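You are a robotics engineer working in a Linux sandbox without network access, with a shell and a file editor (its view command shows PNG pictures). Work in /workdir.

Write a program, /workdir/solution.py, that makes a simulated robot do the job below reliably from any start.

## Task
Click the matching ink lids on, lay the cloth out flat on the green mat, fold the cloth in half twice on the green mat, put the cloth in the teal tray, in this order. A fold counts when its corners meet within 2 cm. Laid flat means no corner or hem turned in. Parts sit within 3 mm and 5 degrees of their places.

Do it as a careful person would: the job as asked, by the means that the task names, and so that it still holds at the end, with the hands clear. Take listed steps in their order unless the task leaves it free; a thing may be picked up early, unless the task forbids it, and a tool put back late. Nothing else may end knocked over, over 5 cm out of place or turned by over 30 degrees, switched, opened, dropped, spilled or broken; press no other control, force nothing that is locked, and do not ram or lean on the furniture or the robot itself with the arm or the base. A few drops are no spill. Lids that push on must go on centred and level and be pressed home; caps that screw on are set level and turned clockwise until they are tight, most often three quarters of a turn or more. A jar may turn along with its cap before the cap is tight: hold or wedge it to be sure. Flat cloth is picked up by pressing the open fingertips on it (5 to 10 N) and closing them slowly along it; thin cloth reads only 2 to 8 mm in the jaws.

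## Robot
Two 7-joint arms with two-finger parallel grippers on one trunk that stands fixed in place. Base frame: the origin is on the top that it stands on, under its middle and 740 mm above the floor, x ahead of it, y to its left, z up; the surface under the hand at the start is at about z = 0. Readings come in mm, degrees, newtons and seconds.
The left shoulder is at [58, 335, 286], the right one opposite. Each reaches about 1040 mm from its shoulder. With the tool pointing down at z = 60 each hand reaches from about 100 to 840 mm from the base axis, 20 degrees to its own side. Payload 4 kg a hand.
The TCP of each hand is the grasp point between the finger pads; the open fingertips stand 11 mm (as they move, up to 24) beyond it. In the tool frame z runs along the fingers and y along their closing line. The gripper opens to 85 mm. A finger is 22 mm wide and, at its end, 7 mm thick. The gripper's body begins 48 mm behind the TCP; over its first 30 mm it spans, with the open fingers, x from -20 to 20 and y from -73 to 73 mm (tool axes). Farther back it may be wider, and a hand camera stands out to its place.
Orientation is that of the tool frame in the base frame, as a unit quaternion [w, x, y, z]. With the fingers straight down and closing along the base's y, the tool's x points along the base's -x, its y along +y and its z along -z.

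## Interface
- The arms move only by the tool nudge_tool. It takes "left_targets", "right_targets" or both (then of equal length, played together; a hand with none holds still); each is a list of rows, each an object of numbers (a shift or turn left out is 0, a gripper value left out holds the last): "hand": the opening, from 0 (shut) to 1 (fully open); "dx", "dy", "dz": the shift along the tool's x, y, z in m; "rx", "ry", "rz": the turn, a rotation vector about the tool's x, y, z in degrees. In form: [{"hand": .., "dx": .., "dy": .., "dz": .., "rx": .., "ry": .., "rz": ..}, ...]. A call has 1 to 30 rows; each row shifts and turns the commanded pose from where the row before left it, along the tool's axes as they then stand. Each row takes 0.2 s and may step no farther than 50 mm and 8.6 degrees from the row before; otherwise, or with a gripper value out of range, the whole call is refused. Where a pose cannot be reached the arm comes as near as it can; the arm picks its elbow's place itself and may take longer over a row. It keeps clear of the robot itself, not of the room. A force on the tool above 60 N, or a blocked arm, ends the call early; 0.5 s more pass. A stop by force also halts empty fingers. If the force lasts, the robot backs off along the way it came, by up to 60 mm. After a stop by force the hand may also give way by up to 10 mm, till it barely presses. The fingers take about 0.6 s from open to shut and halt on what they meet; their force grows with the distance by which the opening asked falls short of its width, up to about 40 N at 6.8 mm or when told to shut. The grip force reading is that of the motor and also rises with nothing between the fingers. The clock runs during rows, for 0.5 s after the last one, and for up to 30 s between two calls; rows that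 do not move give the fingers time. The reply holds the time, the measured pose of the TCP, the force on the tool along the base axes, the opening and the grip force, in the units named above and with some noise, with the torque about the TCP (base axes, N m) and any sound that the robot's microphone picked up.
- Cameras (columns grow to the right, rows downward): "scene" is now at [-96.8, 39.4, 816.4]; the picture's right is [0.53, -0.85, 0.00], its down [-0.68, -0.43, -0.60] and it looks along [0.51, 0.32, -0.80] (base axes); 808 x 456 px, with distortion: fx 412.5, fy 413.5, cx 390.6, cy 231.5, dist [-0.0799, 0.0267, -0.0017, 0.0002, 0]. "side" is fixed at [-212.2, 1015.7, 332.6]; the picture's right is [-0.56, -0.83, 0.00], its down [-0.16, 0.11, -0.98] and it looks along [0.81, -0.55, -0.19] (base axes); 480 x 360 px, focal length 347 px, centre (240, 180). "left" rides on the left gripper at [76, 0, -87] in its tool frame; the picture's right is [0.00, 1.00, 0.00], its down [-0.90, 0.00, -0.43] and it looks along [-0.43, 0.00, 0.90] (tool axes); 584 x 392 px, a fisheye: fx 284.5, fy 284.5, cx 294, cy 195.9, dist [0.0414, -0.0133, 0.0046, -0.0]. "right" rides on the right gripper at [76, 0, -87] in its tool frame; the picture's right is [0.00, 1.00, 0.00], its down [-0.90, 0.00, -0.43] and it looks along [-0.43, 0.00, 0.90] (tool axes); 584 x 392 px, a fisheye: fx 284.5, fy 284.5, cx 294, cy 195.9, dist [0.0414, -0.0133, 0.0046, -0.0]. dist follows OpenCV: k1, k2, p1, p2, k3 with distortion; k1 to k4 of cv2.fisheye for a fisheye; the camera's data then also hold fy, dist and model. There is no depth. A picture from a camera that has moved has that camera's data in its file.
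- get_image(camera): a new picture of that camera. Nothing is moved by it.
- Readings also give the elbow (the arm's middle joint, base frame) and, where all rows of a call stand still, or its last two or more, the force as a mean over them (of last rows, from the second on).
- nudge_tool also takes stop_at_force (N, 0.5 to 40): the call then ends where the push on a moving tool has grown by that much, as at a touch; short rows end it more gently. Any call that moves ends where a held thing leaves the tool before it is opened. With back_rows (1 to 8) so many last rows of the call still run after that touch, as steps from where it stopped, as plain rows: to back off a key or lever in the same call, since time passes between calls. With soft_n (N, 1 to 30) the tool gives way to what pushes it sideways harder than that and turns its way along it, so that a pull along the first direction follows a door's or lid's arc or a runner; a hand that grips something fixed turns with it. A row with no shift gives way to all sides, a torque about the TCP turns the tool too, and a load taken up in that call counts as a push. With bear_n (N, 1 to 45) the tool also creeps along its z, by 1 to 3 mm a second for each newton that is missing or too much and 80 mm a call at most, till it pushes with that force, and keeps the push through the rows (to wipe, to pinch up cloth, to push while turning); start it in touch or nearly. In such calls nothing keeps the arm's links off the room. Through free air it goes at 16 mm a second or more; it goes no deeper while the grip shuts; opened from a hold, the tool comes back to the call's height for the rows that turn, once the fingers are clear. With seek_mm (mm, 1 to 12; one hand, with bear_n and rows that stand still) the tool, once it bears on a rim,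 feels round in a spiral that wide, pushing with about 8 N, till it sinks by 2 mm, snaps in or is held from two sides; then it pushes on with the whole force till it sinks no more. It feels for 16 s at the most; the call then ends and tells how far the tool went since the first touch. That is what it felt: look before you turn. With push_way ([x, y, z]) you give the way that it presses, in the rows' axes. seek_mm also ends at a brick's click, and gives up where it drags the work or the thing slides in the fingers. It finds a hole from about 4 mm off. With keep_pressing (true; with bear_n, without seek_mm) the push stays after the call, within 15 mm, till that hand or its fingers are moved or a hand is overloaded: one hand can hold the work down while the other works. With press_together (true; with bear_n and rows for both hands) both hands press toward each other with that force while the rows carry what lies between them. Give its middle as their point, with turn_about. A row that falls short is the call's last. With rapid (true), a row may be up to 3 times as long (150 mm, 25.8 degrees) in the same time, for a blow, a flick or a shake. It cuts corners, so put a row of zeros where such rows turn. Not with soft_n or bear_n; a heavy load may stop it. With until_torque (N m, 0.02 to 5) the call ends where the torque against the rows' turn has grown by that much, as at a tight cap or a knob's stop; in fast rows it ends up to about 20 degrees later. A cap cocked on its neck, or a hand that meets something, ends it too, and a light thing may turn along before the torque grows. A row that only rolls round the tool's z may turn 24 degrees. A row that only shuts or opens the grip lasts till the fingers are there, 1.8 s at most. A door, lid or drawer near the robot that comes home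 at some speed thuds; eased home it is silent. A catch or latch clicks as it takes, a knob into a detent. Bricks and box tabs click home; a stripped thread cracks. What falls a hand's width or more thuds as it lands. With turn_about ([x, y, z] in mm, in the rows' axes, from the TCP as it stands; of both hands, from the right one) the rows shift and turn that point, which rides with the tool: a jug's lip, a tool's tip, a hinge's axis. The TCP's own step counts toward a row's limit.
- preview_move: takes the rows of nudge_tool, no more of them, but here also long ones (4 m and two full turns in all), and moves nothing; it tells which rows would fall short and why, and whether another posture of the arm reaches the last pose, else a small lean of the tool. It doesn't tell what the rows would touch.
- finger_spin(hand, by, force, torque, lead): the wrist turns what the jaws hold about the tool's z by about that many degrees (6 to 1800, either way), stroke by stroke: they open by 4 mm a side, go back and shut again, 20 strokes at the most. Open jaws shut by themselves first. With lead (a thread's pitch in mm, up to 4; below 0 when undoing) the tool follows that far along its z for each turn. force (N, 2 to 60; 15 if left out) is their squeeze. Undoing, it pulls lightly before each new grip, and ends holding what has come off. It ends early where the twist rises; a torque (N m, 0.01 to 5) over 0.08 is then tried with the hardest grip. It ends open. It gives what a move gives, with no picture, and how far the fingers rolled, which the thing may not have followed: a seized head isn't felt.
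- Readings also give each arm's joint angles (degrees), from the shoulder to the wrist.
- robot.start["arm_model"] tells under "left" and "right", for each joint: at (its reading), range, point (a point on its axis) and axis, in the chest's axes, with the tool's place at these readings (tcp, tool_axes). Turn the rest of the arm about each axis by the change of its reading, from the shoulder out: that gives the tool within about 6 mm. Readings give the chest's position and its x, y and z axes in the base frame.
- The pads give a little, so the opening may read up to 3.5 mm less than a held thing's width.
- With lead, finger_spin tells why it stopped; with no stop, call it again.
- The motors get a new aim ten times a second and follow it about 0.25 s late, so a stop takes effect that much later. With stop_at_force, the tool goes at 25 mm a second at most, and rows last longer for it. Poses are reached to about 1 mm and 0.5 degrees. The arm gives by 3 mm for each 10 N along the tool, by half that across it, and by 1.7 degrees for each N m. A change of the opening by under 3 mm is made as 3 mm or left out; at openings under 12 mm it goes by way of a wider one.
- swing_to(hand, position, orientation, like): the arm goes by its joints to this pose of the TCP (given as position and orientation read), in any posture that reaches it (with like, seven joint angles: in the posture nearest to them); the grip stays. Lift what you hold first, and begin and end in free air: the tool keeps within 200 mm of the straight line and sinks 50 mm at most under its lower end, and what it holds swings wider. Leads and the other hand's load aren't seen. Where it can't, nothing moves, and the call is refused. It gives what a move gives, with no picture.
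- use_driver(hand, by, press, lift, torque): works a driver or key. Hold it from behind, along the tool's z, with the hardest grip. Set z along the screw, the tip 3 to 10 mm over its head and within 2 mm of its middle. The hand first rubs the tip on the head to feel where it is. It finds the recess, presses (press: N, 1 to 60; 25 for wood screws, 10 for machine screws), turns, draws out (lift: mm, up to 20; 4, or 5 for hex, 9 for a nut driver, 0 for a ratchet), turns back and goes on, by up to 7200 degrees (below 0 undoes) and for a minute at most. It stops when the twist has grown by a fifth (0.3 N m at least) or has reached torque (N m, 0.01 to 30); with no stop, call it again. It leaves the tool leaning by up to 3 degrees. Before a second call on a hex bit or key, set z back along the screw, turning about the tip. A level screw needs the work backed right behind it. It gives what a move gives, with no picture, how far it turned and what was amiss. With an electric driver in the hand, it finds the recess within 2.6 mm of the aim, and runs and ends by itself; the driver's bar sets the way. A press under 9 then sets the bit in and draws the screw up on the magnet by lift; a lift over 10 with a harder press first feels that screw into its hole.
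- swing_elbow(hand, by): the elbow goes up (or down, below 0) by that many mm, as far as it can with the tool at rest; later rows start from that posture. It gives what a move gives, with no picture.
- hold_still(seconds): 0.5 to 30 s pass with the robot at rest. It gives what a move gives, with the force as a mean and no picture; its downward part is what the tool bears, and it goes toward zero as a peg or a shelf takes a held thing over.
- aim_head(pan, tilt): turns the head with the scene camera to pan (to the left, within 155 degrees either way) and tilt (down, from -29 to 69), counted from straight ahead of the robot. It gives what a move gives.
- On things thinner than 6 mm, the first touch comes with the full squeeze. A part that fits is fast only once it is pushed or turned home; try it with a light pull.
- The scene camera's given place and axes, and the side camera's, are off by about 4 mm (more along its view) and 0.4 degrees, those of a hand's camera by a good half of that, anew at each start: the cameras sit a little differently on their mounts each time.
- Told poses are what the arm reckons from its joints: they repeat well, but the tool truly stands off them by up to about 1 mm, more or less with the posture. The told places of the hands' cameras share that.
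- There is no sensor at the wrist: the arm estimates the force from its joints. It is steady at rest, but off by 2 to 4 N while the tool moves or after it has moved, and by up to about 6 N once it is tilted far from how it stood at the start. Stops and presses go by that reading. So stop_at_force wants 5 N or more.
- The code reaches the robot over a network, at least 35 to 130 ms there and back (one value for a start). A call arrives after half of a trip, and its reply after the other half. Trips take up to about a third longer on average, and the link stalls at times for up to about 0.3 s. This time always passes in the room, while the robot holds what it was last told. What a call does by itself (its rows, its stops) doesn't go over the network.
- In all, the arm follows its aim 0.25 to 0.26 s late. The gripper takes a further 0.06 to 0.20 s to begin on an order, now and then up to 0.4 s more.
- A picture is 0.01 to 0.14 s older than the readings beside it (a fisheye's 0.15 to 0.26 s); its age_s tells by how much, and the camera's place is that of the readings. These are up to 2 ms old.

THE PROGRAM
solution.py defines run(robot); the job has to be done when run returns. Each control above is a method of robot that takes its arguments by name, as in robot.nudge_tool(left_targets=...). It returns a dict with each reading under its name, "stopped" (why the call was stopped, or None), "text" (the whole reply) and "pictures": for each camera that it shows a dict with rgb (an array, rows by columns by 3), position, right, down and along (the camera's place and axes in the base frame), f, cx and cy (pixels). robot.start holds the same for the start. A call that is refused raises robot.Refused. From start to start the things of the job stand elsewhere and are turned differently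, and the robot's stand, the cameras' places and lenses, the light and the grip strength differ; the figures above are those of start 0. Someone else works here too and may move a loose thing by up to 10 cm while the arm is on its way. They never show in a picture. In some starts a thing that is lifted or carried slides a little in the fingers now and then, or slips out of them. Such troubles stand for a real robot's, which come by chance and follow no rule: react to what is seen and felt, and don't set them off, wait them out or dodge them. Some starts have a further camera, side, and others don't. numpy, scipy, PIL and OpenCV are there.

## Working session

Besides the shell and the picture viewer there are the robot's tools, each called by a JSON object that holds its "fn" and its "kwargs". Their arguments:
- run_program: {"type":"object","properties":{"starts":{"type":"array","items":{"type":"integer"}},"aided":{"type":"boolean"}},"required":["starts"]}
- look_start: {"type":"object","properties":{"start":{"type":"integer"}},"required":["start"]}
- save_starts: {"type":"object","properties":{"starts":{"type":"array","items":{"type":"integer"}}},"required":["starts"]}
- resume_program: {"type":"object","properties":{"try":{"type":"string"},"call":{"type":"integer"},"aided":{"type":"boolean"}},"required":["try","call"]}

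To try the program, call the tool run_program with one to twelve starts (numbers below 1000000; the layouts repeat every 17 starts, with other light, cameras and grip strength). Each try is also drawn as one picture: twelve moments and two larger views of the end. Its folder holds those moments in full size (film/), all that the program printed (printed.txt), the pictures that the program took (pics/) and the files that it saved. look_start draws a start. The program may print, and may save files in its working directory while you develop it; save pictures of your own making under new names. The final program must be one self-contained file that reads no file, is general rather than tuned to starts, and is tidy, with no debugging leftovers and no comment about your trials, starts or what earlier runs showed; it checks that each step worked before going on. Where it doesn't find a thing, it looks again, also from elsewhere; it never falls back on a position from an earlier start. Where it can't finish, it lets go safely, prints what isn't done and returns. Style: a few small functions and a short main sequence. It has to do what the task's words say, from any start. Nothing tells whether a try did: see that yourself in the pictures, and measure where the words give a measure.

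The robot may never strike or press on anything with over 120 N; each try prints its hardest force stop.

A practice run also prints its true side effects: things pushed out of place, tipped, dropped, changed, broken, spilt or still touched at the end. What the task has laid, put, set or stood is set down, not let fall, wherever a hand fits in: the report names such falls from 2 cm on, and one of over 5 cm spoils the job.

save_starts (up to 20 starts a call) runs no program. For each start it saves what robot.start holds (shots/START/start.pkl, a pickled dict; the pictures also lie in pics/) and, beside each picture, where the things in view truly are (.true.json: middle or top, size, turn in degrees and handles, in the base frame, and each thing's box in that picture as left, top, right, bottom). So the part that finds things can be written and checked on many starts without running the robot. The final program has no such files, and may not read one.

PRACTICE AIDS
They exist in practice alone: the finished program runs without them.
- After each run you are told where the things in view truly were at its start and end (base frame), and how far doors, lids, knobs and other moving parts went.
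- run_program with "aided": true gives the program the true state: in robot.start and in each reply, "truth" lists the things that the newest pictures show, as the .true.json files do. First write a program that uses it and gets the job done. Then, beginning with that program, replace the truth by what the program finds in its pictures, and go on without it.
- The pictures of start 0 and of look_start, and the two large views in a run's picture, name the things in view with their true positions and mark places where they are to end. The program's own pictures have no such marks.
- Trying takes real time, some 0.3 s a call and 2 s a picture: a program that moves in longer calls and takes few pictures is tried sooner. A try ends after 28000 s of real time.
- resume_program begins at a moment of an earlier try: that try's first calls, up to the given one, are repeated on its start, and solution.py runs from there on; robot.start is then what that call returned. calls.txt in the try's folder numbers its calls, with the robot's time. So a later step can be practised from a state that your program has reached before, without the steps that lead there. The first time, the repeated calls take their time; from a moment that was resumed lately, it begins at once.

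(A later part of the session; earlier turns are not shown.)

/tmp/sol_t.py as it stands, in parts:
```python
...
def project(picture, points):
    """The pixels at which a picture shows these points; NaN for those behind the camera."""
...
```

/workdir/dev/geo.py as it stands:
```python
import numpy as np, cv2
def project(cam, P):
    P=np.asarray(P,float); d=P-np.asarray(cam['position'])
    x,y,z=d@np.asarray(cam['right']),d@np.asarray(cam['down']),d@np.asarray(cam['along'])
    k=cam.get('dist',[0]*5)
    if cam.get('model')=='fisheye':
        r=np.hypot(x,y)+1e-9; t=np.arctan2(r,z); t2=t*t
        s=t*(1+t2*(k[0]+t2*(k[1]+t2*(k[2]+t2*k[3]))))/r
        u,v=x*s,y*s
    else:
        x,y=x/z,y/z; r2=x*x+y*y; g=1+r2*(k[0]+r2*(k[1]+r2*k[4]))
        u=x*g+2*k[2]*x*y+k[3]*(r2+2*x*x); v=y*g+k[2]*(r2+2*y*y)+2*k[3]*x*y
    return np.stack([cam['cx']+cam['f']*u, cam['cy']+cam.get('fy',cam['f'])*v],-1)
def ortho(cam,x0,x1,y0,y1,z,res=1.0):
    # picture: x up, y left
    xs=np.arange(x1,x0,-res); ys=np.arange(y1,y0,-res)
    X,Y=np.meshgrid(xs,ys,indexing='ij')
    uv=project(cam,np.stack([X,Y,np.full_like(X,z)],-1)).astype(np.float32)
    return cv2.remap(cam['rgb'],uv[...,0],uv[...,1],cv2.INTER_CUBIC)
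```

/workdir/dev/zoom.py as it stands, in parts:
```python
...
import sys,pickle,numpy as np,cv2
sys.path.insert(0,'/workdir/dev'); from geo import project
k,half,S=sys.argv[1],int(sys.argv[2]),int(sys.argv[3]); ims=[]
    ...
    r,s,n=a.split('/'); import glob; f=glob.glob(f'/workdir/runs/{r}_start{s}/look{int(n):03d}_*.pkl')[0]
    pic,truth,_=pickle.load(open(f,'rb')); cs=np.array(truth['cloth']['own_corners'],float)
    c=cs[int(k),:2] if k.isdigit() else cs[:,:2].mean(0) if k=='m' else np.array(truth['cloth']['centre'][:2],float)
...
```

{"fn": "run_program", "kwargs": {"starts": [0,1,2,3,4,5,6,7,8,9,10,11], "aided": true}}

```text
start 0: the program ran to its end; ended at 173 s after 80 calls; force stops 0; side effects: none; picture: runs/057_start0/film.png
truly, at the start (base frame, mm): ink pad block middle [408.0, 327.0, 13.0], turned -143.0 degrees; red ink pad lid middle [235.0, 298.0, 8.0], turned -52.0 degrees; green ink pad lid middle [386.0, 438.0, 8.0], turned -139.0 degrees; blue ink pad lid middle [290.0, 369.0, 8.0], turned 104.0 degrees; cloth middle [532.0, 186.0, 18.0], its own corners [[568.0, 146.0, 3.0], [477.0, 78.0, 9.0], [415.0, 255.0, 1.0], [614.0, 254.0, 40.0]], 28% lying open; green mat top [677.0, 500.0, 2.0], turned -135.0 degrees; cloth tray top [847.0, 781.0, 4.0], turned -138.0 degrees
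truly, at the end (base frame, mm): ink pad block middle [408.0, 327.0, 13.0], turned -143.0 degrees; red ink pad lid middle [235.0, 298.0, 8.0], turned -52.0 degrees; green ink pad lid middle [386.0, 438.0, 8.0], turned -139.0 degrees; blue ink pad lid middle [290.0, 369.0, 8.0], turned 104.0 degrees; cloth middle [830.0, 784.0, 13.0], its own corners [[751.0, 771.0, 5.0], [757.0, 783.0, 11.0], [777.0, 849.0, 5.0], [742.0, 786.0, 5.0]], 26% lying open; green mat top [677.0, 500.0, 2.0], turned -135.0 degrees; cloth tray top [847.0, 781.0, 4.0], turned -138.0 degrees; teal tray middle [847.0, 781.0, 13.0], turned -138.0 degrees

start 1: the program ran to its end; ended at 382 s after 179 calls; force stops 0; side effects: none; picture: runs/057_start1/film.png
truly, at the start (base frame, mm): ink pad block middle [363.0, 317.0, 13.0], turned 52.0 degrees; red ink pad lid middle [507.0, 352.0, 8.0], turned 130.0 degrees; green ink pad lid middle [449.0, 441.0, 9.0], turned -60.0 degrees; blue ink pad lid middle [233.0, 311.0, 8.0], turned -33.0 degrees; cloth middle [550.0, 144.0, 18.0], its own corners [[617.0, 91.0, 1.0], [548.0, 20.0, 1.0], [426.0, 128.0, 15.0], [573.0, 268.0, 2.0]], 36% lying open; green mat top [677.0, 500.0, 2.0], turned -135.0 degrees; cloth tray top [901.0, 737.0, 4.0], turned -135.0 degrees
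truly, at the end (base frame, mm): ink pad block middle [363.0, 317.0, 13.0], turned 52.0 degrees; red ink pad lid middle [507.0, 352.0, 8.0], turned 130.0 degrees; green ink pad lid middle [441.0, 437.0, 9.0], turned -51.0 degrees; blue ink pad lid middle [233.0, 311.0, 8.0], turned -33.0 degrees; cloth middle [879.0, 761.0, 14.0], its own corners [[815.0, 747.0, 21.0], [805.0, 734.0, 28.0], [796.0, 730.0, 5.0], [789.0, 760.0, 12.0]], 25% lying open; green mat top [677.0, 500.0, 2.0], turned -135.0 degrees; cloth tray top [901.0, 737.0, 4.0], turned -135.0 degrees; teal tray middle [901.0, 737.0, 13.0], turned -135.0 degrees

start 2: the program ran to its end; ended at 395 s after 174 calls; force stops 2, the hardest at 70 N; side effects: none; picture: runs/057_start2/film.png
truly, at the start (base frame, mm): ink pad block middle [448.0, 412.0, 14.0], turned -151.0 degrees; red ink pad lid middle [294.0, 367.0, 8.0], turned -138.0 degrees; green ink pad lid middle [371.0, 479.0, 8.0], turned 5.0 degrees; blue ink pad lid middle [190.0, 344.0, 8.0], turned -15.0 degrees; cloth middle [503.0, 239.0, 19.0], its own corners [[552.0, 176.0, 1.0], [464.0, 150.0, 3.0], [380.0, 269.0, 22.0], [561.0, 263.0, 3.0]], 23% lying open; green mat top [641.0, 535.0, 2.0], turned -135.0 degrees; cloth tray top [830.0, 792.0, 4.0], turned -133.0 degrees
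truly, at the end (base frame, mm): ink pad block middle [364.0, 404.0, 13.0], turned -145.0 degrees; red ink pad lid middle [249.0, 354.0, 8.0], turned -175.0 degrees; green ink pad lid middle [345.0, 483.0, 8.0], turned -7.0 degrees; blue ink pad lid middle [190.0, 344.0, 8.0], turned -15.0 degrees; cloth middle [589.0, 506.0, 5.0], its own corners [[795.0, 498.0, 3.0], [603.0, 320.0, 14.0], [421.0, 556.0, 3.0], [573.0, 697.0, 6.0]], 87% lying open; green mat top [641.0, 535.0, 2.0], turned -135.0 degrees; cloth tray top [830.0, 792.0, 4.0], turned -133.0 degrees

start 3: the program ran to its end; ended at 301 s after 150 calls; force stops 0; side effects: none; picture: runs/057_start3/film.png
truly, at the start (base frame, mm): ink pad block middle [356.0, 371.0, 13.0], turned -134.0 degrees; red ink pad lid middle [211.0, 338.0, 8.0], turned -61.0 degrees; green ink pad lid middle [330.0, 474.0, 8.0], turned -105.0 degrees; blue ink pad lid middle [279.0, 420.0, 8.0], turned 149.0 degrees; cloth middle [541.0, 203.0, 19.0], its own corners [[579.0, 148.0, 1.0], [493.0, 109.0, 1.0], [429.0, 236.0, 1.0], [623.0, 327.0, 4.0]], 33% lying open; green mat top [641.0, 535.0, 2.0], turned -135.0 degrees; cloth tray top [822.0, 819.0, 4.0], turned -135.0 degrees
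truly, at the end (base frame, mm): ink pad block middle [351.0, 365.0, 13.0], turned -133.0 degrees; red ink pad lid middle [211.0, 338.0, 8.0], turned -61.0 degrees; green ink pad lid middle [330.0, 474.0, 8.0], turned -105.0 degrees; blue ink pad lid middle [279.0, 420.0, 8.0], turned 149.0 degrees; cloth middle [779.0, 770.0, 20.0], its own corners [[717.0, 764.0, 5.0], [701.0, 784.0, 54.0], [685.0, 775.0, 40.0], [755.0, 736.0, 6.0]], 23% lying open; green mat top [641.0, 535.0, 2.0], turned -135.0 degrees; cloth tray top [809.0, 811.0, 4.0], turned -134.0 degrees; teal tray middle [809.0, 811.0, 13.0], turned -134.0 degrees

start 4: the program ran to its end; ended at 202 s after 94 calls; force stops 0; side effects: none; picture: runs/057_start4/film.png
truly, at the start (base frame, mm): ink pad block middle [404.0, 295.0, 13.0], turned -137.0 degrees; red ink pad lid middle [287.0, 338.0, 8.0], turned 115.0 degrees; green ink pad lid middle [426.0, 419.0, 8.0], turned -146.0 degrees; blue ink pad lid middle [328.0, 399.0, 8.0], turned 117.0 degrees; cloth middle [553.0, 163.0, 17.0], its own corners [[583.0, 116.0, 3.0], [492.0, 55.0, 20.0], [439.0, 244.0, 17.0], [622.0, 190.0, 38.0]], 26% lying open; green mat top [677.0, 500.0, 2.0], turned -135.0 degrees; cloth tray top [878.0, 755.0, 4.0], turned -138.0 degrees
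truly, at the end (base frame, mm): ink pad block middle [404.0, 295.0, 13.0], turned -137.0 degrees; red ink pad lid middle [287.0, 338.0, 8.0], turned 115.0 degrees; green ink pad lid middle [426.0, 419.0, 8.0], turned -146.0 degrees; blue ink pad lid middle [328.0, 399.0, 8.0], turned 117.0 degrees; cloth middle [798.0, 749.0, 18.0], its own corners [[757.0, 716.0, 22.0], [756.0, 702.0, 47.0], [755.0, 699.0, 39.0], [730.0, 759.0, 5.0]], 21% lying open; green mat top [677.0, 500.0, 2.0], turned -135.0 degrees; cloth tray top [852.0, 751.0, 4.0], turned -138.0 degrees; teal tray middle [852.0, 751.0, 13.0], turned -138.0 degrees

start 5: the program ran to its end; ended at 250 s after 121 calls; force stops 0; side effects: none; picture: runs/057_start5/film.png
truly, at the start (base frame, mm): ink pad block middle [419.0, 309.0, 13.0], turned -136.0 degrees; red ink pad lid middle [306.0, 335.0, 8.0], turned 18.0 degrees; green ink pad lid middle [405.0, 440.0, 8.0], turned -148.0 degrees; blue ink pad lid middle [335.0, 404.0, 8.0], turned 142.0 degrees; cloth middle [570.0, 156.0, 17.0], its own corners [[628.0, 110.0, 1.0], [542.0, 54.0, 1.0], [456.0, 177.0, 9.0], [624.0, 246.0, 3.0]], 33% lying open; green mat top [677.0, 500.0, 2.0], turned -135.0 degrees; cloth tray top [885.0, 737.0, 4.0], turned -135.0 degrees
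truly, at the end (base frame, mm): ink pad block middle [419.0, 309.0, 13.0], turned -136.0 degrees; red ink pad lid middle [306.0, 335.0, 8.0], turned 18.0 degrees; green ink pad lid middle [405.0, 440.0, 8.0], turned -148.0 degrees; blue ink pad lid middle [335.0, 404.0, 8.0], turned 142.0 degrees; cloth middle [852.0, 688.0, 19.0], its own corners [[763.0, 698.0, 40.0], [755.0, 700.0, 35.0], [844.0, 698.0, 5.0], [884.0, 767.0, 5.0]], 28% lying open; green mat top [677.0, 500.0, 2.0], turned -135.0 degrees; cloth tray top [864.0, 729.0, 4.0], turned -135.0 degrees; teal tray middle [864.0, 729.0, 13.0], turned -135.0 degrees

start 6: the program ran to its end; ended at 200 s after 83 calls; force stops 0; side effects: none; picture: runs/057_start6/film.png
truly, at the start (base frame, mm): ink pad block middle [422.0, 308.0, 13.0], turned -132.0 degrees; red ink pad lid middle [294.0, 296.0, 8.0], turned -1.0 degrees; green ink pad lid middle [398.0, 469.0, 8.0], turned -170.0 degrees; blue ink pad lid middle [345.0, 378.0, 8.0], turned -127.0 degrees; cloth middle [510.0, 174.0, 19.0], its own corners [[578.0, 130.0, 1.0], [493.0, 73.0, 1.0], [384.0, 180.0, 1.0], [574.0, 274.0, 2.0]], 32% lying open; green mat top [677.0, 500.0, 2.0], turned -135.0 degrees; cloth tray top [897.0, 734.0, 4.0], turned -132.0 degrees
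truly, at the end (base frame, mm): ink pad block middle [422.0, 308.0, 13.0], turned -132.0 degrees; red ink pad lid middle [294.0, 296.0, 8.0], turned -1.0 degrees; green ink pad lid middle [398.0, 469.0, 8.0], turned -170.0 degrees; blue ink pad lid middle [345.0, 378.0, 8.0], turned -127.0 degrees; cloth middle [723.0, 363.0, 11.0], its own corners [[832.0, 458.0, 3.0], [669.0, 490.0, 19.0], [681.0, 296.0, 3.0], [713.0, 245.0, 24.0]], 40% lying open; green mat top [677.0, 500.0, 2.0], turned -135.0 degrees; cloth tray top [897.0, 734.0, 4.0], turned -132.0 degrees

start 7: the program ran to its end; ended at 258 s after 127 calls; force stops 1, the hardest at 60 N; side effects: none; picture: runs/057_start7/film.png
truly, at the start (base frame, mm): ink pad block middle [414.0, 316.0, 13.0], turned 54.0 degrees; red ink pad lid middle [252.0, 330.0, 8.0], turned 32.0 degrees; green ink pad lid middle [414.0, 436.0, 8.0], turned -145.0 degrees; blue ink pad lid middle [362.0, 386.0, 8.0], turned -162.0 degrees; cloth middle [538.0, 204.0, 19.0], its own corners [[587.0, 141.0, 1.0], [499.0, 115.0, 3.0], [416.0, 234.0, 22.0], [596.0, 227.0, 3.0]], 23% lying open; green mat top [677.0, 500.0, 2.0], turned -135.0 degrees; cloth tray top [885.0, 737.0, 4.0], turned -135.0 degrees
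truly, at the end (base frame, mm): ink pad block middle [413.0, 315.0, 13.0], turned 55.0 degrees; red ink pad lid middle [252.0, 330.0, 8.0], turned 32.0 degrees; green ink pad lid middle [414.0, 436.0, 8.0], turned -145.0 degrees; blue ink pad lid middle [362.0, 386.0, 8.0], turned -162.0 degrees; cloth middle [880.0, 752.0, 11.0], its own corners [[786.0, 726.0, 16.0], [795.0, 732.0, 8.0], [790.0, 735.0, 5.0], [797.0, 737.0, 28.0]], 26% lying open; green mat top [677.0, 500.0, 2.0], turned -135.0 degrees; cloth tray top [885.0, 737.0, 4.0], turned -135.0 degrees; teal tray middle [885.0, 737.0, 13.0], turned -135.0 degrees

start 8: the program ran to its end; ended at 186 s after 81 calls; force stops 0; side effects: none; picture: runs/057_start8/film.png
truly, at the start (base frame, mm): ink pad block middle [417.0, 302.0, 13.0], turned -133.0 degrees; red ink pad lid middle [298.0, 323.0, 8.0], turned 101.0 degrees; green ink pad lid middle [417.0, 412.0, 8.0], turned 107.0 degrees; blue ink pad lid middle [339.0, 392.0, 8.0], turned -154.0 degrees; cloth middle [592.0, 162.0, 18.0], its own corners [[632.0, 98.0, 1.0], [537.0, 74.0, 1.0], [471.0, 209.0, 1.0], [685.0, 295.0, 20.0]], 32% lying open; green mat top [677.0, 500.0, 2.0], turned -135.0 degrees; cloth tray top [893.0, 745.0, 4.0], turned -135.0 degrees
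truly, at the end (base frame, mm): ink pad block middle [417.0, 302.0, 13.0], turned -133.0 degrees; red ink pad lid middle [298.0, 323.0, 8.0], turned 101.0 degrees; green ink pad lid middle [413.0, 410.0, 8.0], turned 104.0 degrees; blue ink pad lid middle [339.0, 392.0, 8.0], turned -154.0 degrees; cloth middle [850.0, 684.0, 22.0], its own corners [[765.0, 706.0, 18.0], [754.0, 705.0, 24.0], [824.0, 682.0, 5.0], [845.0, 682.0, 5.0]], 21% lying open; green mat top [677.0, 500.0, 2.0], turned -135.0 degrees; cloth tray top [865.0, 738.0, 4.0], turned -133.0 degrees; teal tray middle [865.0, 738.0, 13.0], turned -133.0 degrees

start 9: the program ran to its end; ended at 353 s after 160 calls; force stops 0; side effects: none; picture: runs/057_start9/film.png
truly, at the start (base frame, mm): ink pad block middle [502.0, 384.0, 14.0], turned -114.0 degrees; red ink pad lid middle [327.0, 316.0, 8.0], turned -136.0 degrees; green ink pad lid middle [408.0, 451.0, 8.0], turned 137.0 degrees; blue ink pad lid middle [285.0, 251.0, 8.0], turned -65.0 degrees; cloth middle [538.0, 204.0, 19.0], its own corners [[587.0, 141.0, 1.0], [499.0, 115.0, 3.0], [416.0, 234.0, 22.0], [596.0, 227.0, 3.0]], 23% lying open; green mat top [677.0, 500.0, 2.0], turned -135.0 degrees; cloth tray top [885.0, 737.0, 4.0], turned -135.0 degrees
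truly, at the end (base frame, mm): ink pad block middle [354.0, 331.0, 13.0], turned -114.0 degrees; red ink pad lid middle [289.0, 317.0, 8.0], turned -133.0 degrees; green ink pad lid middle [376.0, 458.0, 8.0], turned 124.0 degrees; blue ink pad lid middle [273.0, 245.0, 8.0], turned -61.0 degrees; cloth middle [655.0, 446.0, 4.0], its own corners [[858.0, 435.0, 3.0], [719.0, 291.0, 3.0], [506.0, 509.0, 3.0], [633.0, 647.0, 4.0]], 85% lying open; green mat top [677.0, 500.0, 2.0], turned -135.0 degrees; cloth tray top [885.0, 737.0, 4.0], turned -135.0 degrees

start 10: the program ran to its end; ended at 233 s after 123 calls; force stops 0; side effects: none; picture: runs/057_start10/film.png
truly, at the start (base frame, mm): ink pad block middle [513.0, 379.0, 14.0], turned -152.0 degrees; red ink pad lid middle [368.0, 305.0, 8.0], turned -86.0 degrees; green ink pad lid middle [391.0, 399.0, 8.0], turned -25.0 degrees; blue ink pad lid middle [271.0, 349.0, 8.0], turned 145.0 degrees; cloth middle [538.0, 204.0, 19.0], its own corners [[587.0, 141.0, 1.0], [499.0, 115.0, 3.0], [416.0, 234.0, 22.0], [596.0, 227.0, 3.0]], 23% lying open; green mat top [677.0, 500.0, 2.0], turned -135.0 degrees; cloth tray top [885.0, 737.0, 4.0], turned -135.0 degrees
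truly, at the end (base frame, mm): ink pad block middle [401.0, 337.0, 13.0], turned -153.0 degrees; red ink pad lid middle [305.0, 273.0, 8.0], turned -63.0 degrees; green ink pad lid middle [381.0, 407.0, 8.0], turned -39.0 degrees; blue ink pad lid middle [271.0, 349.0, 8.0], turned 145.0 degrees; cloth middle [819.0, 717.0, 19.0], its own corners [[767.0, 703.0, 25.0], [742.0, 704.0, 31.0], [743.0, 699.0, 33.0], [762.0, 733.0, 5.0]], 20% lying open; green mat top [677.0, 500.0, 2.0], turned -135.0 degrees; cloth tray top [868.0, 726.0, 4.0], turned -135.0 degrees; teal tray middle [868.0, 726.0, 13.0], turned -135.0 degrees

start 11: the program ran to its end; ended at 203 s after 69 calls; force stops 0; side effects: none; picture: runs/057_start11/film.png
truly, at the start (base frame, mm): ink pad block middle [373.0, 261.0, 13.0], turned -135.0 degrees; red ink pad lid middle [254.0, 317.0, 8.0], turned 170.0 degrees; green ink pad lid middle [352.0, 401.0, 8.0], turned -54.0 degrees; blue ink pad lid middle [328.0, 337.0, 8.0], turned -130.0 degrees; cloth middle [542.0, 132.0, 21.0], its own corners [[608.0, 92.0, 3.0], [525.0, 32.0, 1.0], [418.0, 123.0, 15.0], [590.0, 238.0, 2.0]], 28% lying open; green mat top [641.0, 464.0, 2.0], turned -135.0 degrees; cloth tray top [840.0, 727.0, 4.0], turned -136.0 degrees
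truly, at the end (base frame, mm): ink pad block middle [373.0, 261.0, 13.0], turned -135.0 degrees; red ink pad lid middle [254.0, 317.0, 8.0], turned 170.0 degrees; green ink pad lid middle [352.0, 401.0, 8.0], turned -54.0 degrees; blue ink pad lid middle [328.0, 337.0, 8.0], turned -130.0 degrees; cloth middle [529.0, 513.0, 12.0], its own corners [[587.0, 681.0, 10.0], [660.0, 455.0, 3.0], [374.0, 424.0, 18.0], [532.0, 554.0, 11.0]], 42% lying open; green mat top [641.0, 464.0, 2.0], turned -135.0 degrees; cloth tray top [840.0, 727.0, 4.0], turned -136.0 degrees
```

```bash
cd /workdir; python3 dev/story.py 057; python3 dev/grid.py 057 left,side,scene 170 0,1,3,4,5,7,8,10 -10:
```

```text
start0 inset1=22 bite1=32 brush1=13 aside=12 bite2=38 brush2=13 lay=122
    8:27 P-a g5.5/4.8 22:70 P+b g3.0/5.9 36:95 42:101 
    FLAT [[109,-153,3],[-161,-150,3],[-162,165,5],[107,156,12]] pairs [270,269] all 417 open 1 g3.0/2.2 53:50 
    STRIP [[96,180,8],[-165,148,14],[-168,156,6],[102,156,3]] pairs [25,12] all 270 open 0.5 g3.7 65:27 
    PACKET [[-170,131,5],[-165,151,11],[-168,156,4],[-177,162,10]] pairs [22,13] all 32 open 0.3 g5.2 
    TRAY [[244,139,5],[257,144,11],[317,176,5],[248,156,5]] pairs [17,69] all 82 open 0.3
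start1 inset1=22 bite1=32 brush1=13 aside=0 bite2=33 brush2=13 lay=135
    8:33 P-a SLIP g35.6/36.8 15:35 P-a g8.5/6.9 29:60 P-b g5.5/5.3 43:85 49:99 59:100 65:100 75:97 81:101 P+b g4.8/7.1 95:89 101:94 111:99 121:100 P-b g6.0/2.8 135:91 141:100 
    FLAT [[104,-163,4],[-164,-161,3],[-170,153,3],[105,153,3]] pairs [268,275] all 418 open 1 g2.1/2.3 152:51 
    STRIP [[100,139,14],[-150,120,14],[-172,148,3],[104,151,3]] pairs [17,37] all 276 open 0.5 g8.5 164:27 
    PACKET [[-139,134,6],[-150,117,14],[-172,146,3],[-139,151,16]] pairs [22,35] all 38 open 0.3 g4.4 
    TRAY [[272,77,21],[256,75,28],[247,78,5],[263,105,12]] pairs [30,25] all 34 open 0.2
start2 inset1=22 bite1=28 brush1=11 aside=12 bite2=33 brush2=15 lay=135
    8:21 P-a g8.5/6.1 SLIP 34:45 P-b g6.8/2.4 49:61 P+b g4.1/7.1 SLIP 64:64 70:65 80:61 82:61 P-b g6.1/2.0 97:76 KNOCK@100 104:79 110:86 120:78 126:86 136:83 142:88 P+b g8.8/2.7 157:86 164:91 174:89 FAILED the cloth does not lie flat
start3 inset1=48 bite1=32 brush1=13 aside=22 bite2=33 brush2=13 lay=122
    8:31 P-a g12.1/2.4 SLIP 23:53 P+b g2.4/2.4 38:80 44:93 54:101 60:99 66:100 72:99 78:100 P-b g5.3/10.9 92:88 98:100 104:99 110:101 
    FLAT [[105,-164,3],[-162,-161,17],[-165,153,3],[108,151,3]] pairs [267,274] all 416 open 1 g2.7/2.4 121:50 
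    STRIP [[103,152,4],[-163,134,11],[-166,148,3],[107,146,3]] pairs [8,16] all 274 open 0.5 g2.7 133:36 135:38 
    PACKET [[-89,126,6],[-165,136,12],[-166,148,3],[91,115,5]] pairs [180,15] all 259 open 0.4 g4.4 
    TRAY [[216,108,5],[218,134,54],[201,139,40],[223,62,6]] pairs [47,23] all 87 open 0.2
start4 inset1=22 bite1=32 brush1=11 aside=0 bite2=33 brush2=15 lay=135
    8:25 P-a g6.0/1.9 22:66 P+b g4.1/3.6 36:89 42:98 48:101 54:102 
    FLAT [[105,-158,3],[-165,-162,3],[-168,150,3],[108,155,3]] pairs [270,277] all 418 open 1 g3.1/2.9 65:51 
    STRIP [[103,136,21],[-170,137,26],[-172,144,3],[103,153,3]] pairs [24,24] all 275 open 0.5 g1.9 77:36 79:37 
    PACKET [[-142,131,8],[-162,142,22],[-172,145,3],[57,167,18]] pairs [202,22] all 230 open 0.4 g4.1 
    TRAY [[209,96,22],[199,87,47],[196,86,39],[221,146,5]] pairs [54,9] all 75 open 0.2
start5 inset1=48 bite1=28 brush1=11 aside=0 bite2=33 brush2=13 lay=122
    8:32 P-a g5.9/5.3 SLIP 23:65 P-b g7.3/7.6 SLIP 39:68 45:85 55:98 65:101 71:100 77:101 83:100 
    FLAT [[122,-151,3],[-147,-164,3],[-167,151,3],[109,150,4]] pairs [270,276] all 418 open 1 g2.0/2.0 94:49 
    STRIP [[97,177,16],[-148,141,23],[-167,144,3],[108,159,3]] pairs [25,27] all 275 open 0.5 g1.7 106:33 
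    PACKET [[-166,152,8],[-165,146,9],[-167,144,3],[8,174,4]] pairs [176,6] all 178 open 0.3 g7.6 
    TRAY [[201,79,40],[197,86,35],[258,22,5],[335,42,5]] pairs [10,80] all 148 open 0.3
start6 inset1=22 bite1=28 brush1=13 aside=22 bite2=38 brush2=13 lay=122
    8:31 P-a g3.3/2.2 SLIP 23:79 P+b SLIP g24.1/21.5 32:7 34:80 36:80 38:80 P+a g6.7/4.4 SLIP SLIP 53:30 P-b g8.5/5.2 SLIP 69:41 P-b g4.1/5.2 83:41 FAILED the cloth does not lie flat
start7 inset1=22 bite1=28 brush1=11 aside=22 bite2=38 brush2=13 lay=122
    8:21 P-a g9.2/7.6 SLIP 23:41 P-a g6.0/8.0 37:47 P+b g3.2/4.0 51:82 61:93 63:94 69:97 75:95 81:95 83:96 89:101 
    FLAT [[103,-165,3],[-169,-155,10],[-168,148,3],[107,152,3]] pairs [273,274] all 414 open 1 KNOCK@92 g2.4/2.4 100:51 
    STRIP [[104,148,3],[-161,140,7],[-163,145,3],[112,137,3]] pairs [13,7] all 275 open 0.5 g6.4 112:26 
    PACKET [[-180,144,18],[-165,144,8],[-162,145,3],[-142,120,41]] pairs [18,50] all 51 open 0.3 g4.0 
    TRAY [[237,83,16],[247,81,8],[246,86,5],[252,83,28]] pairs [20,7] all 24 open 0.3
start8 inset1=48 bite1=28 brush1=13 aside=12 bite2=38 brush2=15 lay=122
    8:32 P-a g9.4/4.3 SLIP 23:68 P+b g2.7/7.4 37:94 43:103 
    FLAT [[109,-154,3],[-159,-153,7],[-165,159,3],[109,163,3]] pairs [268,274] all 416 open 1 g2.0/2.0 54:50 
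    STRIP [[91,152,28],[-165,157,11],[-164,153,3],[110,156,3]] pairs [31,9] all 275 open 0.5 g1.6 66:33 
    PACKET [[-153,161,3],[-167,157,6],[-164,153,3],[-2,179,7]] pairs [152,6] all 166 open 0.3 g3.5 
    TRAY [[208,83,18],[199,91,24],[233,25,5],[247,10,5]] pairs [13,21] all 96 open 0.2
start9 inset1=36 bite1=28 brush1=11 aside=22 bite2=38 brush2=13 lay=135
    8:21 P-a g8.1/7.2 33:35 P-a g5.1/4.5 SLIP 48:44 P+b g4.8/4.5 62:80 68:90 78:88 P-b g6.3/6.9 92:74 98:87 104:91 114:91 P+b g3.3/4.8 128:81 134:89 144:87 150:88 160:88 FAILED the cloth does not lie flat
start10 inset1=48 bite1=28 brush1=13 aside=0 bite2=33 brush2=13 lay=135
    8:21 P-a g13.6/2.7 33:42 P+b g4.1/6.8 47:86 57:95 59:98 65:97 75:100 77:101 83:101 
    FLAT [[103,-161,3],[-172,-153,12],[-165,156,13],[104,149,3]] pairs [275,269] all 415 open 1 g5.3/2.4 94:52 
    STRIP [[98,146,18],[-159,163,6],[-168,147,8],[103,146,3]] pairs [16,19] all 271 open 0.5 g4.8 106:35 108:35 
    PACKET [[-133,150,9],[-159,163,8],[-168,147,8],[78,113,21]] pairs [214,19] all 249 open 0.3 g4.4 
    TRAY [[207,80,25],[190,98,31],[187,94,33],[225,105,5]] pairs [36,5] all 48 open 0.2
start11 inset1=22 bite1=32 brush1=11 aside=12 bite2=33 brush2=13 lay=135
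    8:26 P-a g6.5/8.5 SLIP SLIP 23:32 25:32 P-b g5.2/6.5 39:30 P+b g6.8/6.8 53:42 P-b g0.0/6.8 60:42 62:42 P+b g3.2/22.3 69:42 FAILED the cloth does not lie flat
```

View /tmp/a.png

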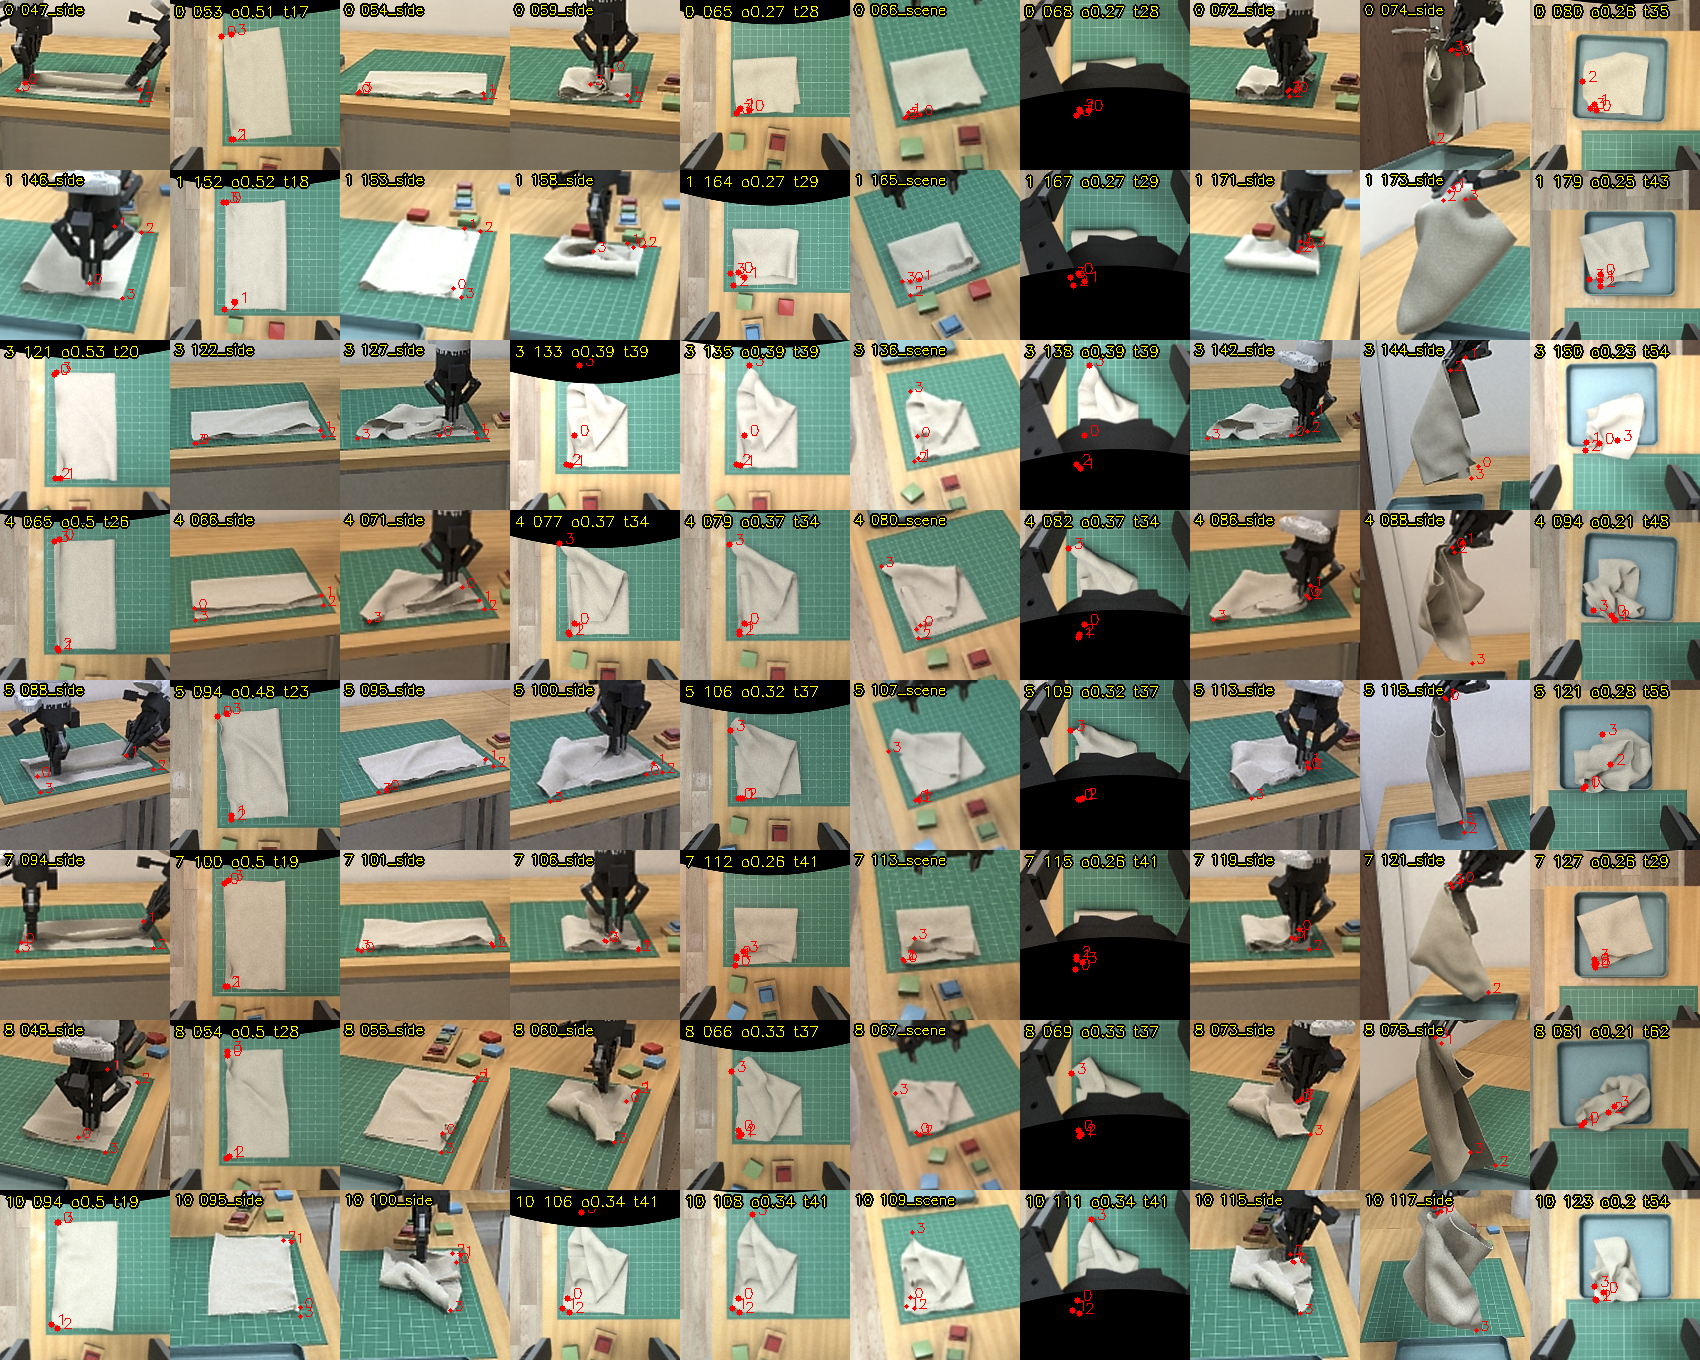

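```bash
cd /workdir; cat dev/zoom.py; cat > dev/zc.py <<'E'
# python3 dev/zc.py SIZE radius_mm file:corner ... : zoom on true corners
import sys,pickle,cv2,numpy as np,glob
sys.path.insert(0,'/workdir/dev'); from geo import project
S=int(sys.argv[1]); Rm=float(sys.argv[2]); ims=[]
for spec in sys.argv[3:]:
    run,st,n,cs=spec.split(':'); f=glob.glob(f'runs/{run}_start{st}/look{int(n):03d}_*')[0]
    pic,truth,_=pickle.load(open(f,'rb')); k=np.array(truth['cloth']['own_corners'],float)
    for c in cs:
        q=k[int(c)]; uv=project(pic,np.vstack([k,q+Rm*np.array(pic['right'])])); m=uv[int(c)]; r=np.linalg.norm(uv[-1]-m); s=S/(2*r)
        im=cv2.warpAffine(pic['rgb'][:,:,::-1],np.array([[s,0,S/2-s*m[0]],[0,s,S/2-s*m[1]]]),(S,S),flags=cv2.INTER_CUBIC)
        for i,p in enumerate(uv[:4]):
            pt=tuple(((p-m)*s+S/2).astype(int).tolist()); cv2.circle(im,pt,2,(0,0,255),-1); cv2.putText(im,f'{i} z{k[i,2]:.0f}',(pt[0]+4,pt[1]),0,0.4,(0,0,255),1)
        cv2.putText(im,f'{st}:{n}',(4,14),0,0.45,(0,255,255),1); ims.append(im)
n=1800//S; ims+=[ims[0]*0]*(-len(ims)%n)
cv2.imwrite('/tmp/a.png',np.vstack([np.hstack(ims[i:i+n]) for i in range(0,len(ims),n)]))
E
python3 dev/zc.py 300 90 057:4:59:01 057:4:66:01 057:4:65:01 057:5:88:01 057:5:95:01 057:5:94:01 057:8:48:01 057:8:55:01 057:8:54:01 057:1:146:01 057:1:153:01 057:1:152:01
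```

```text
# python3 dev/zoom.py corner half size run_startN/look ... : contrast-stretched top view round a true corner
import sys,pickle,numpy as np,cv2
sys.path.insert(0,'/workdir/dev'); from geo import project
k,half,S=sys.argv[1],int(sys.argv[2]),int(sys.argv[3]); ims=[]
for a in sys.argv[4:]:
    r,s,n=a.split('/'); import glob; f=glob.glob(f'/workdir/runs/{r}_start{s}/look{int(n):03d}_*.pkl')[0]
    pic,truth,_=pickle.load(open(f,'rb')); cs=np.array(truth['cloth']['own_corners'],float)
    c=cs[int(k),:2] if k.isdigit() else cs[:,:2].mean(0) if k=='m' else np.array(truth['cloth']['centre'][:2],float)
    ax=np.array([[1,1],[-1,1]])/2**.5; t=np.linspace(half,-half,S); A,B=np.meshgrid(t,t,indexing='ij')
    xy=c+A[...,None]*ax[0]+B[...,None]*ax[1]; uv=project(pic,np.dstack([xy,np.full(A.shape,5.)]).reshape(-1,3)).reshape(S,S,2).astype('f')
    im=cv2.remap(pic['rgb'][:,:,::-1].copy(),uv[...,0],uv[...,1],cv2.INTER_CUBIC).astype(float)
    hi=np.percentile(im,99.5); im=(255*np.clip(im/hi,0,1)**2.2).astype(np.uint8)
    e=np.array(pic['position'])
    for i,q in enumerate(cs):
        q2=e[:2]+(q[:2]-e[:2])*(e[2]-5)/(e[2]-q[2]); p=((half-(q2-c)@ax.T)[::-1]*S/(2*half)).round().astype(int)
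        cv2.circle(im,p.tolist(),2,(0,0,255),-1); cv2.putText(im,f'{i}:{q[2]:.0f}',(p+[4,0]).tolist(),0,0.4,(0,0,255),1)
    cv2.putText(im,a,(4,14),0,0.45,(0,255,255),1); ims.append(im)
n=min(len(ims),1800//S); ims+=[ims[0]*0]*(-len(ims)%n)
cv2.imwrite('/tmp/a.png',np.vstack([np.hstack(ims[i:i+n]) for i in range(0,len(ims),n)]))
```

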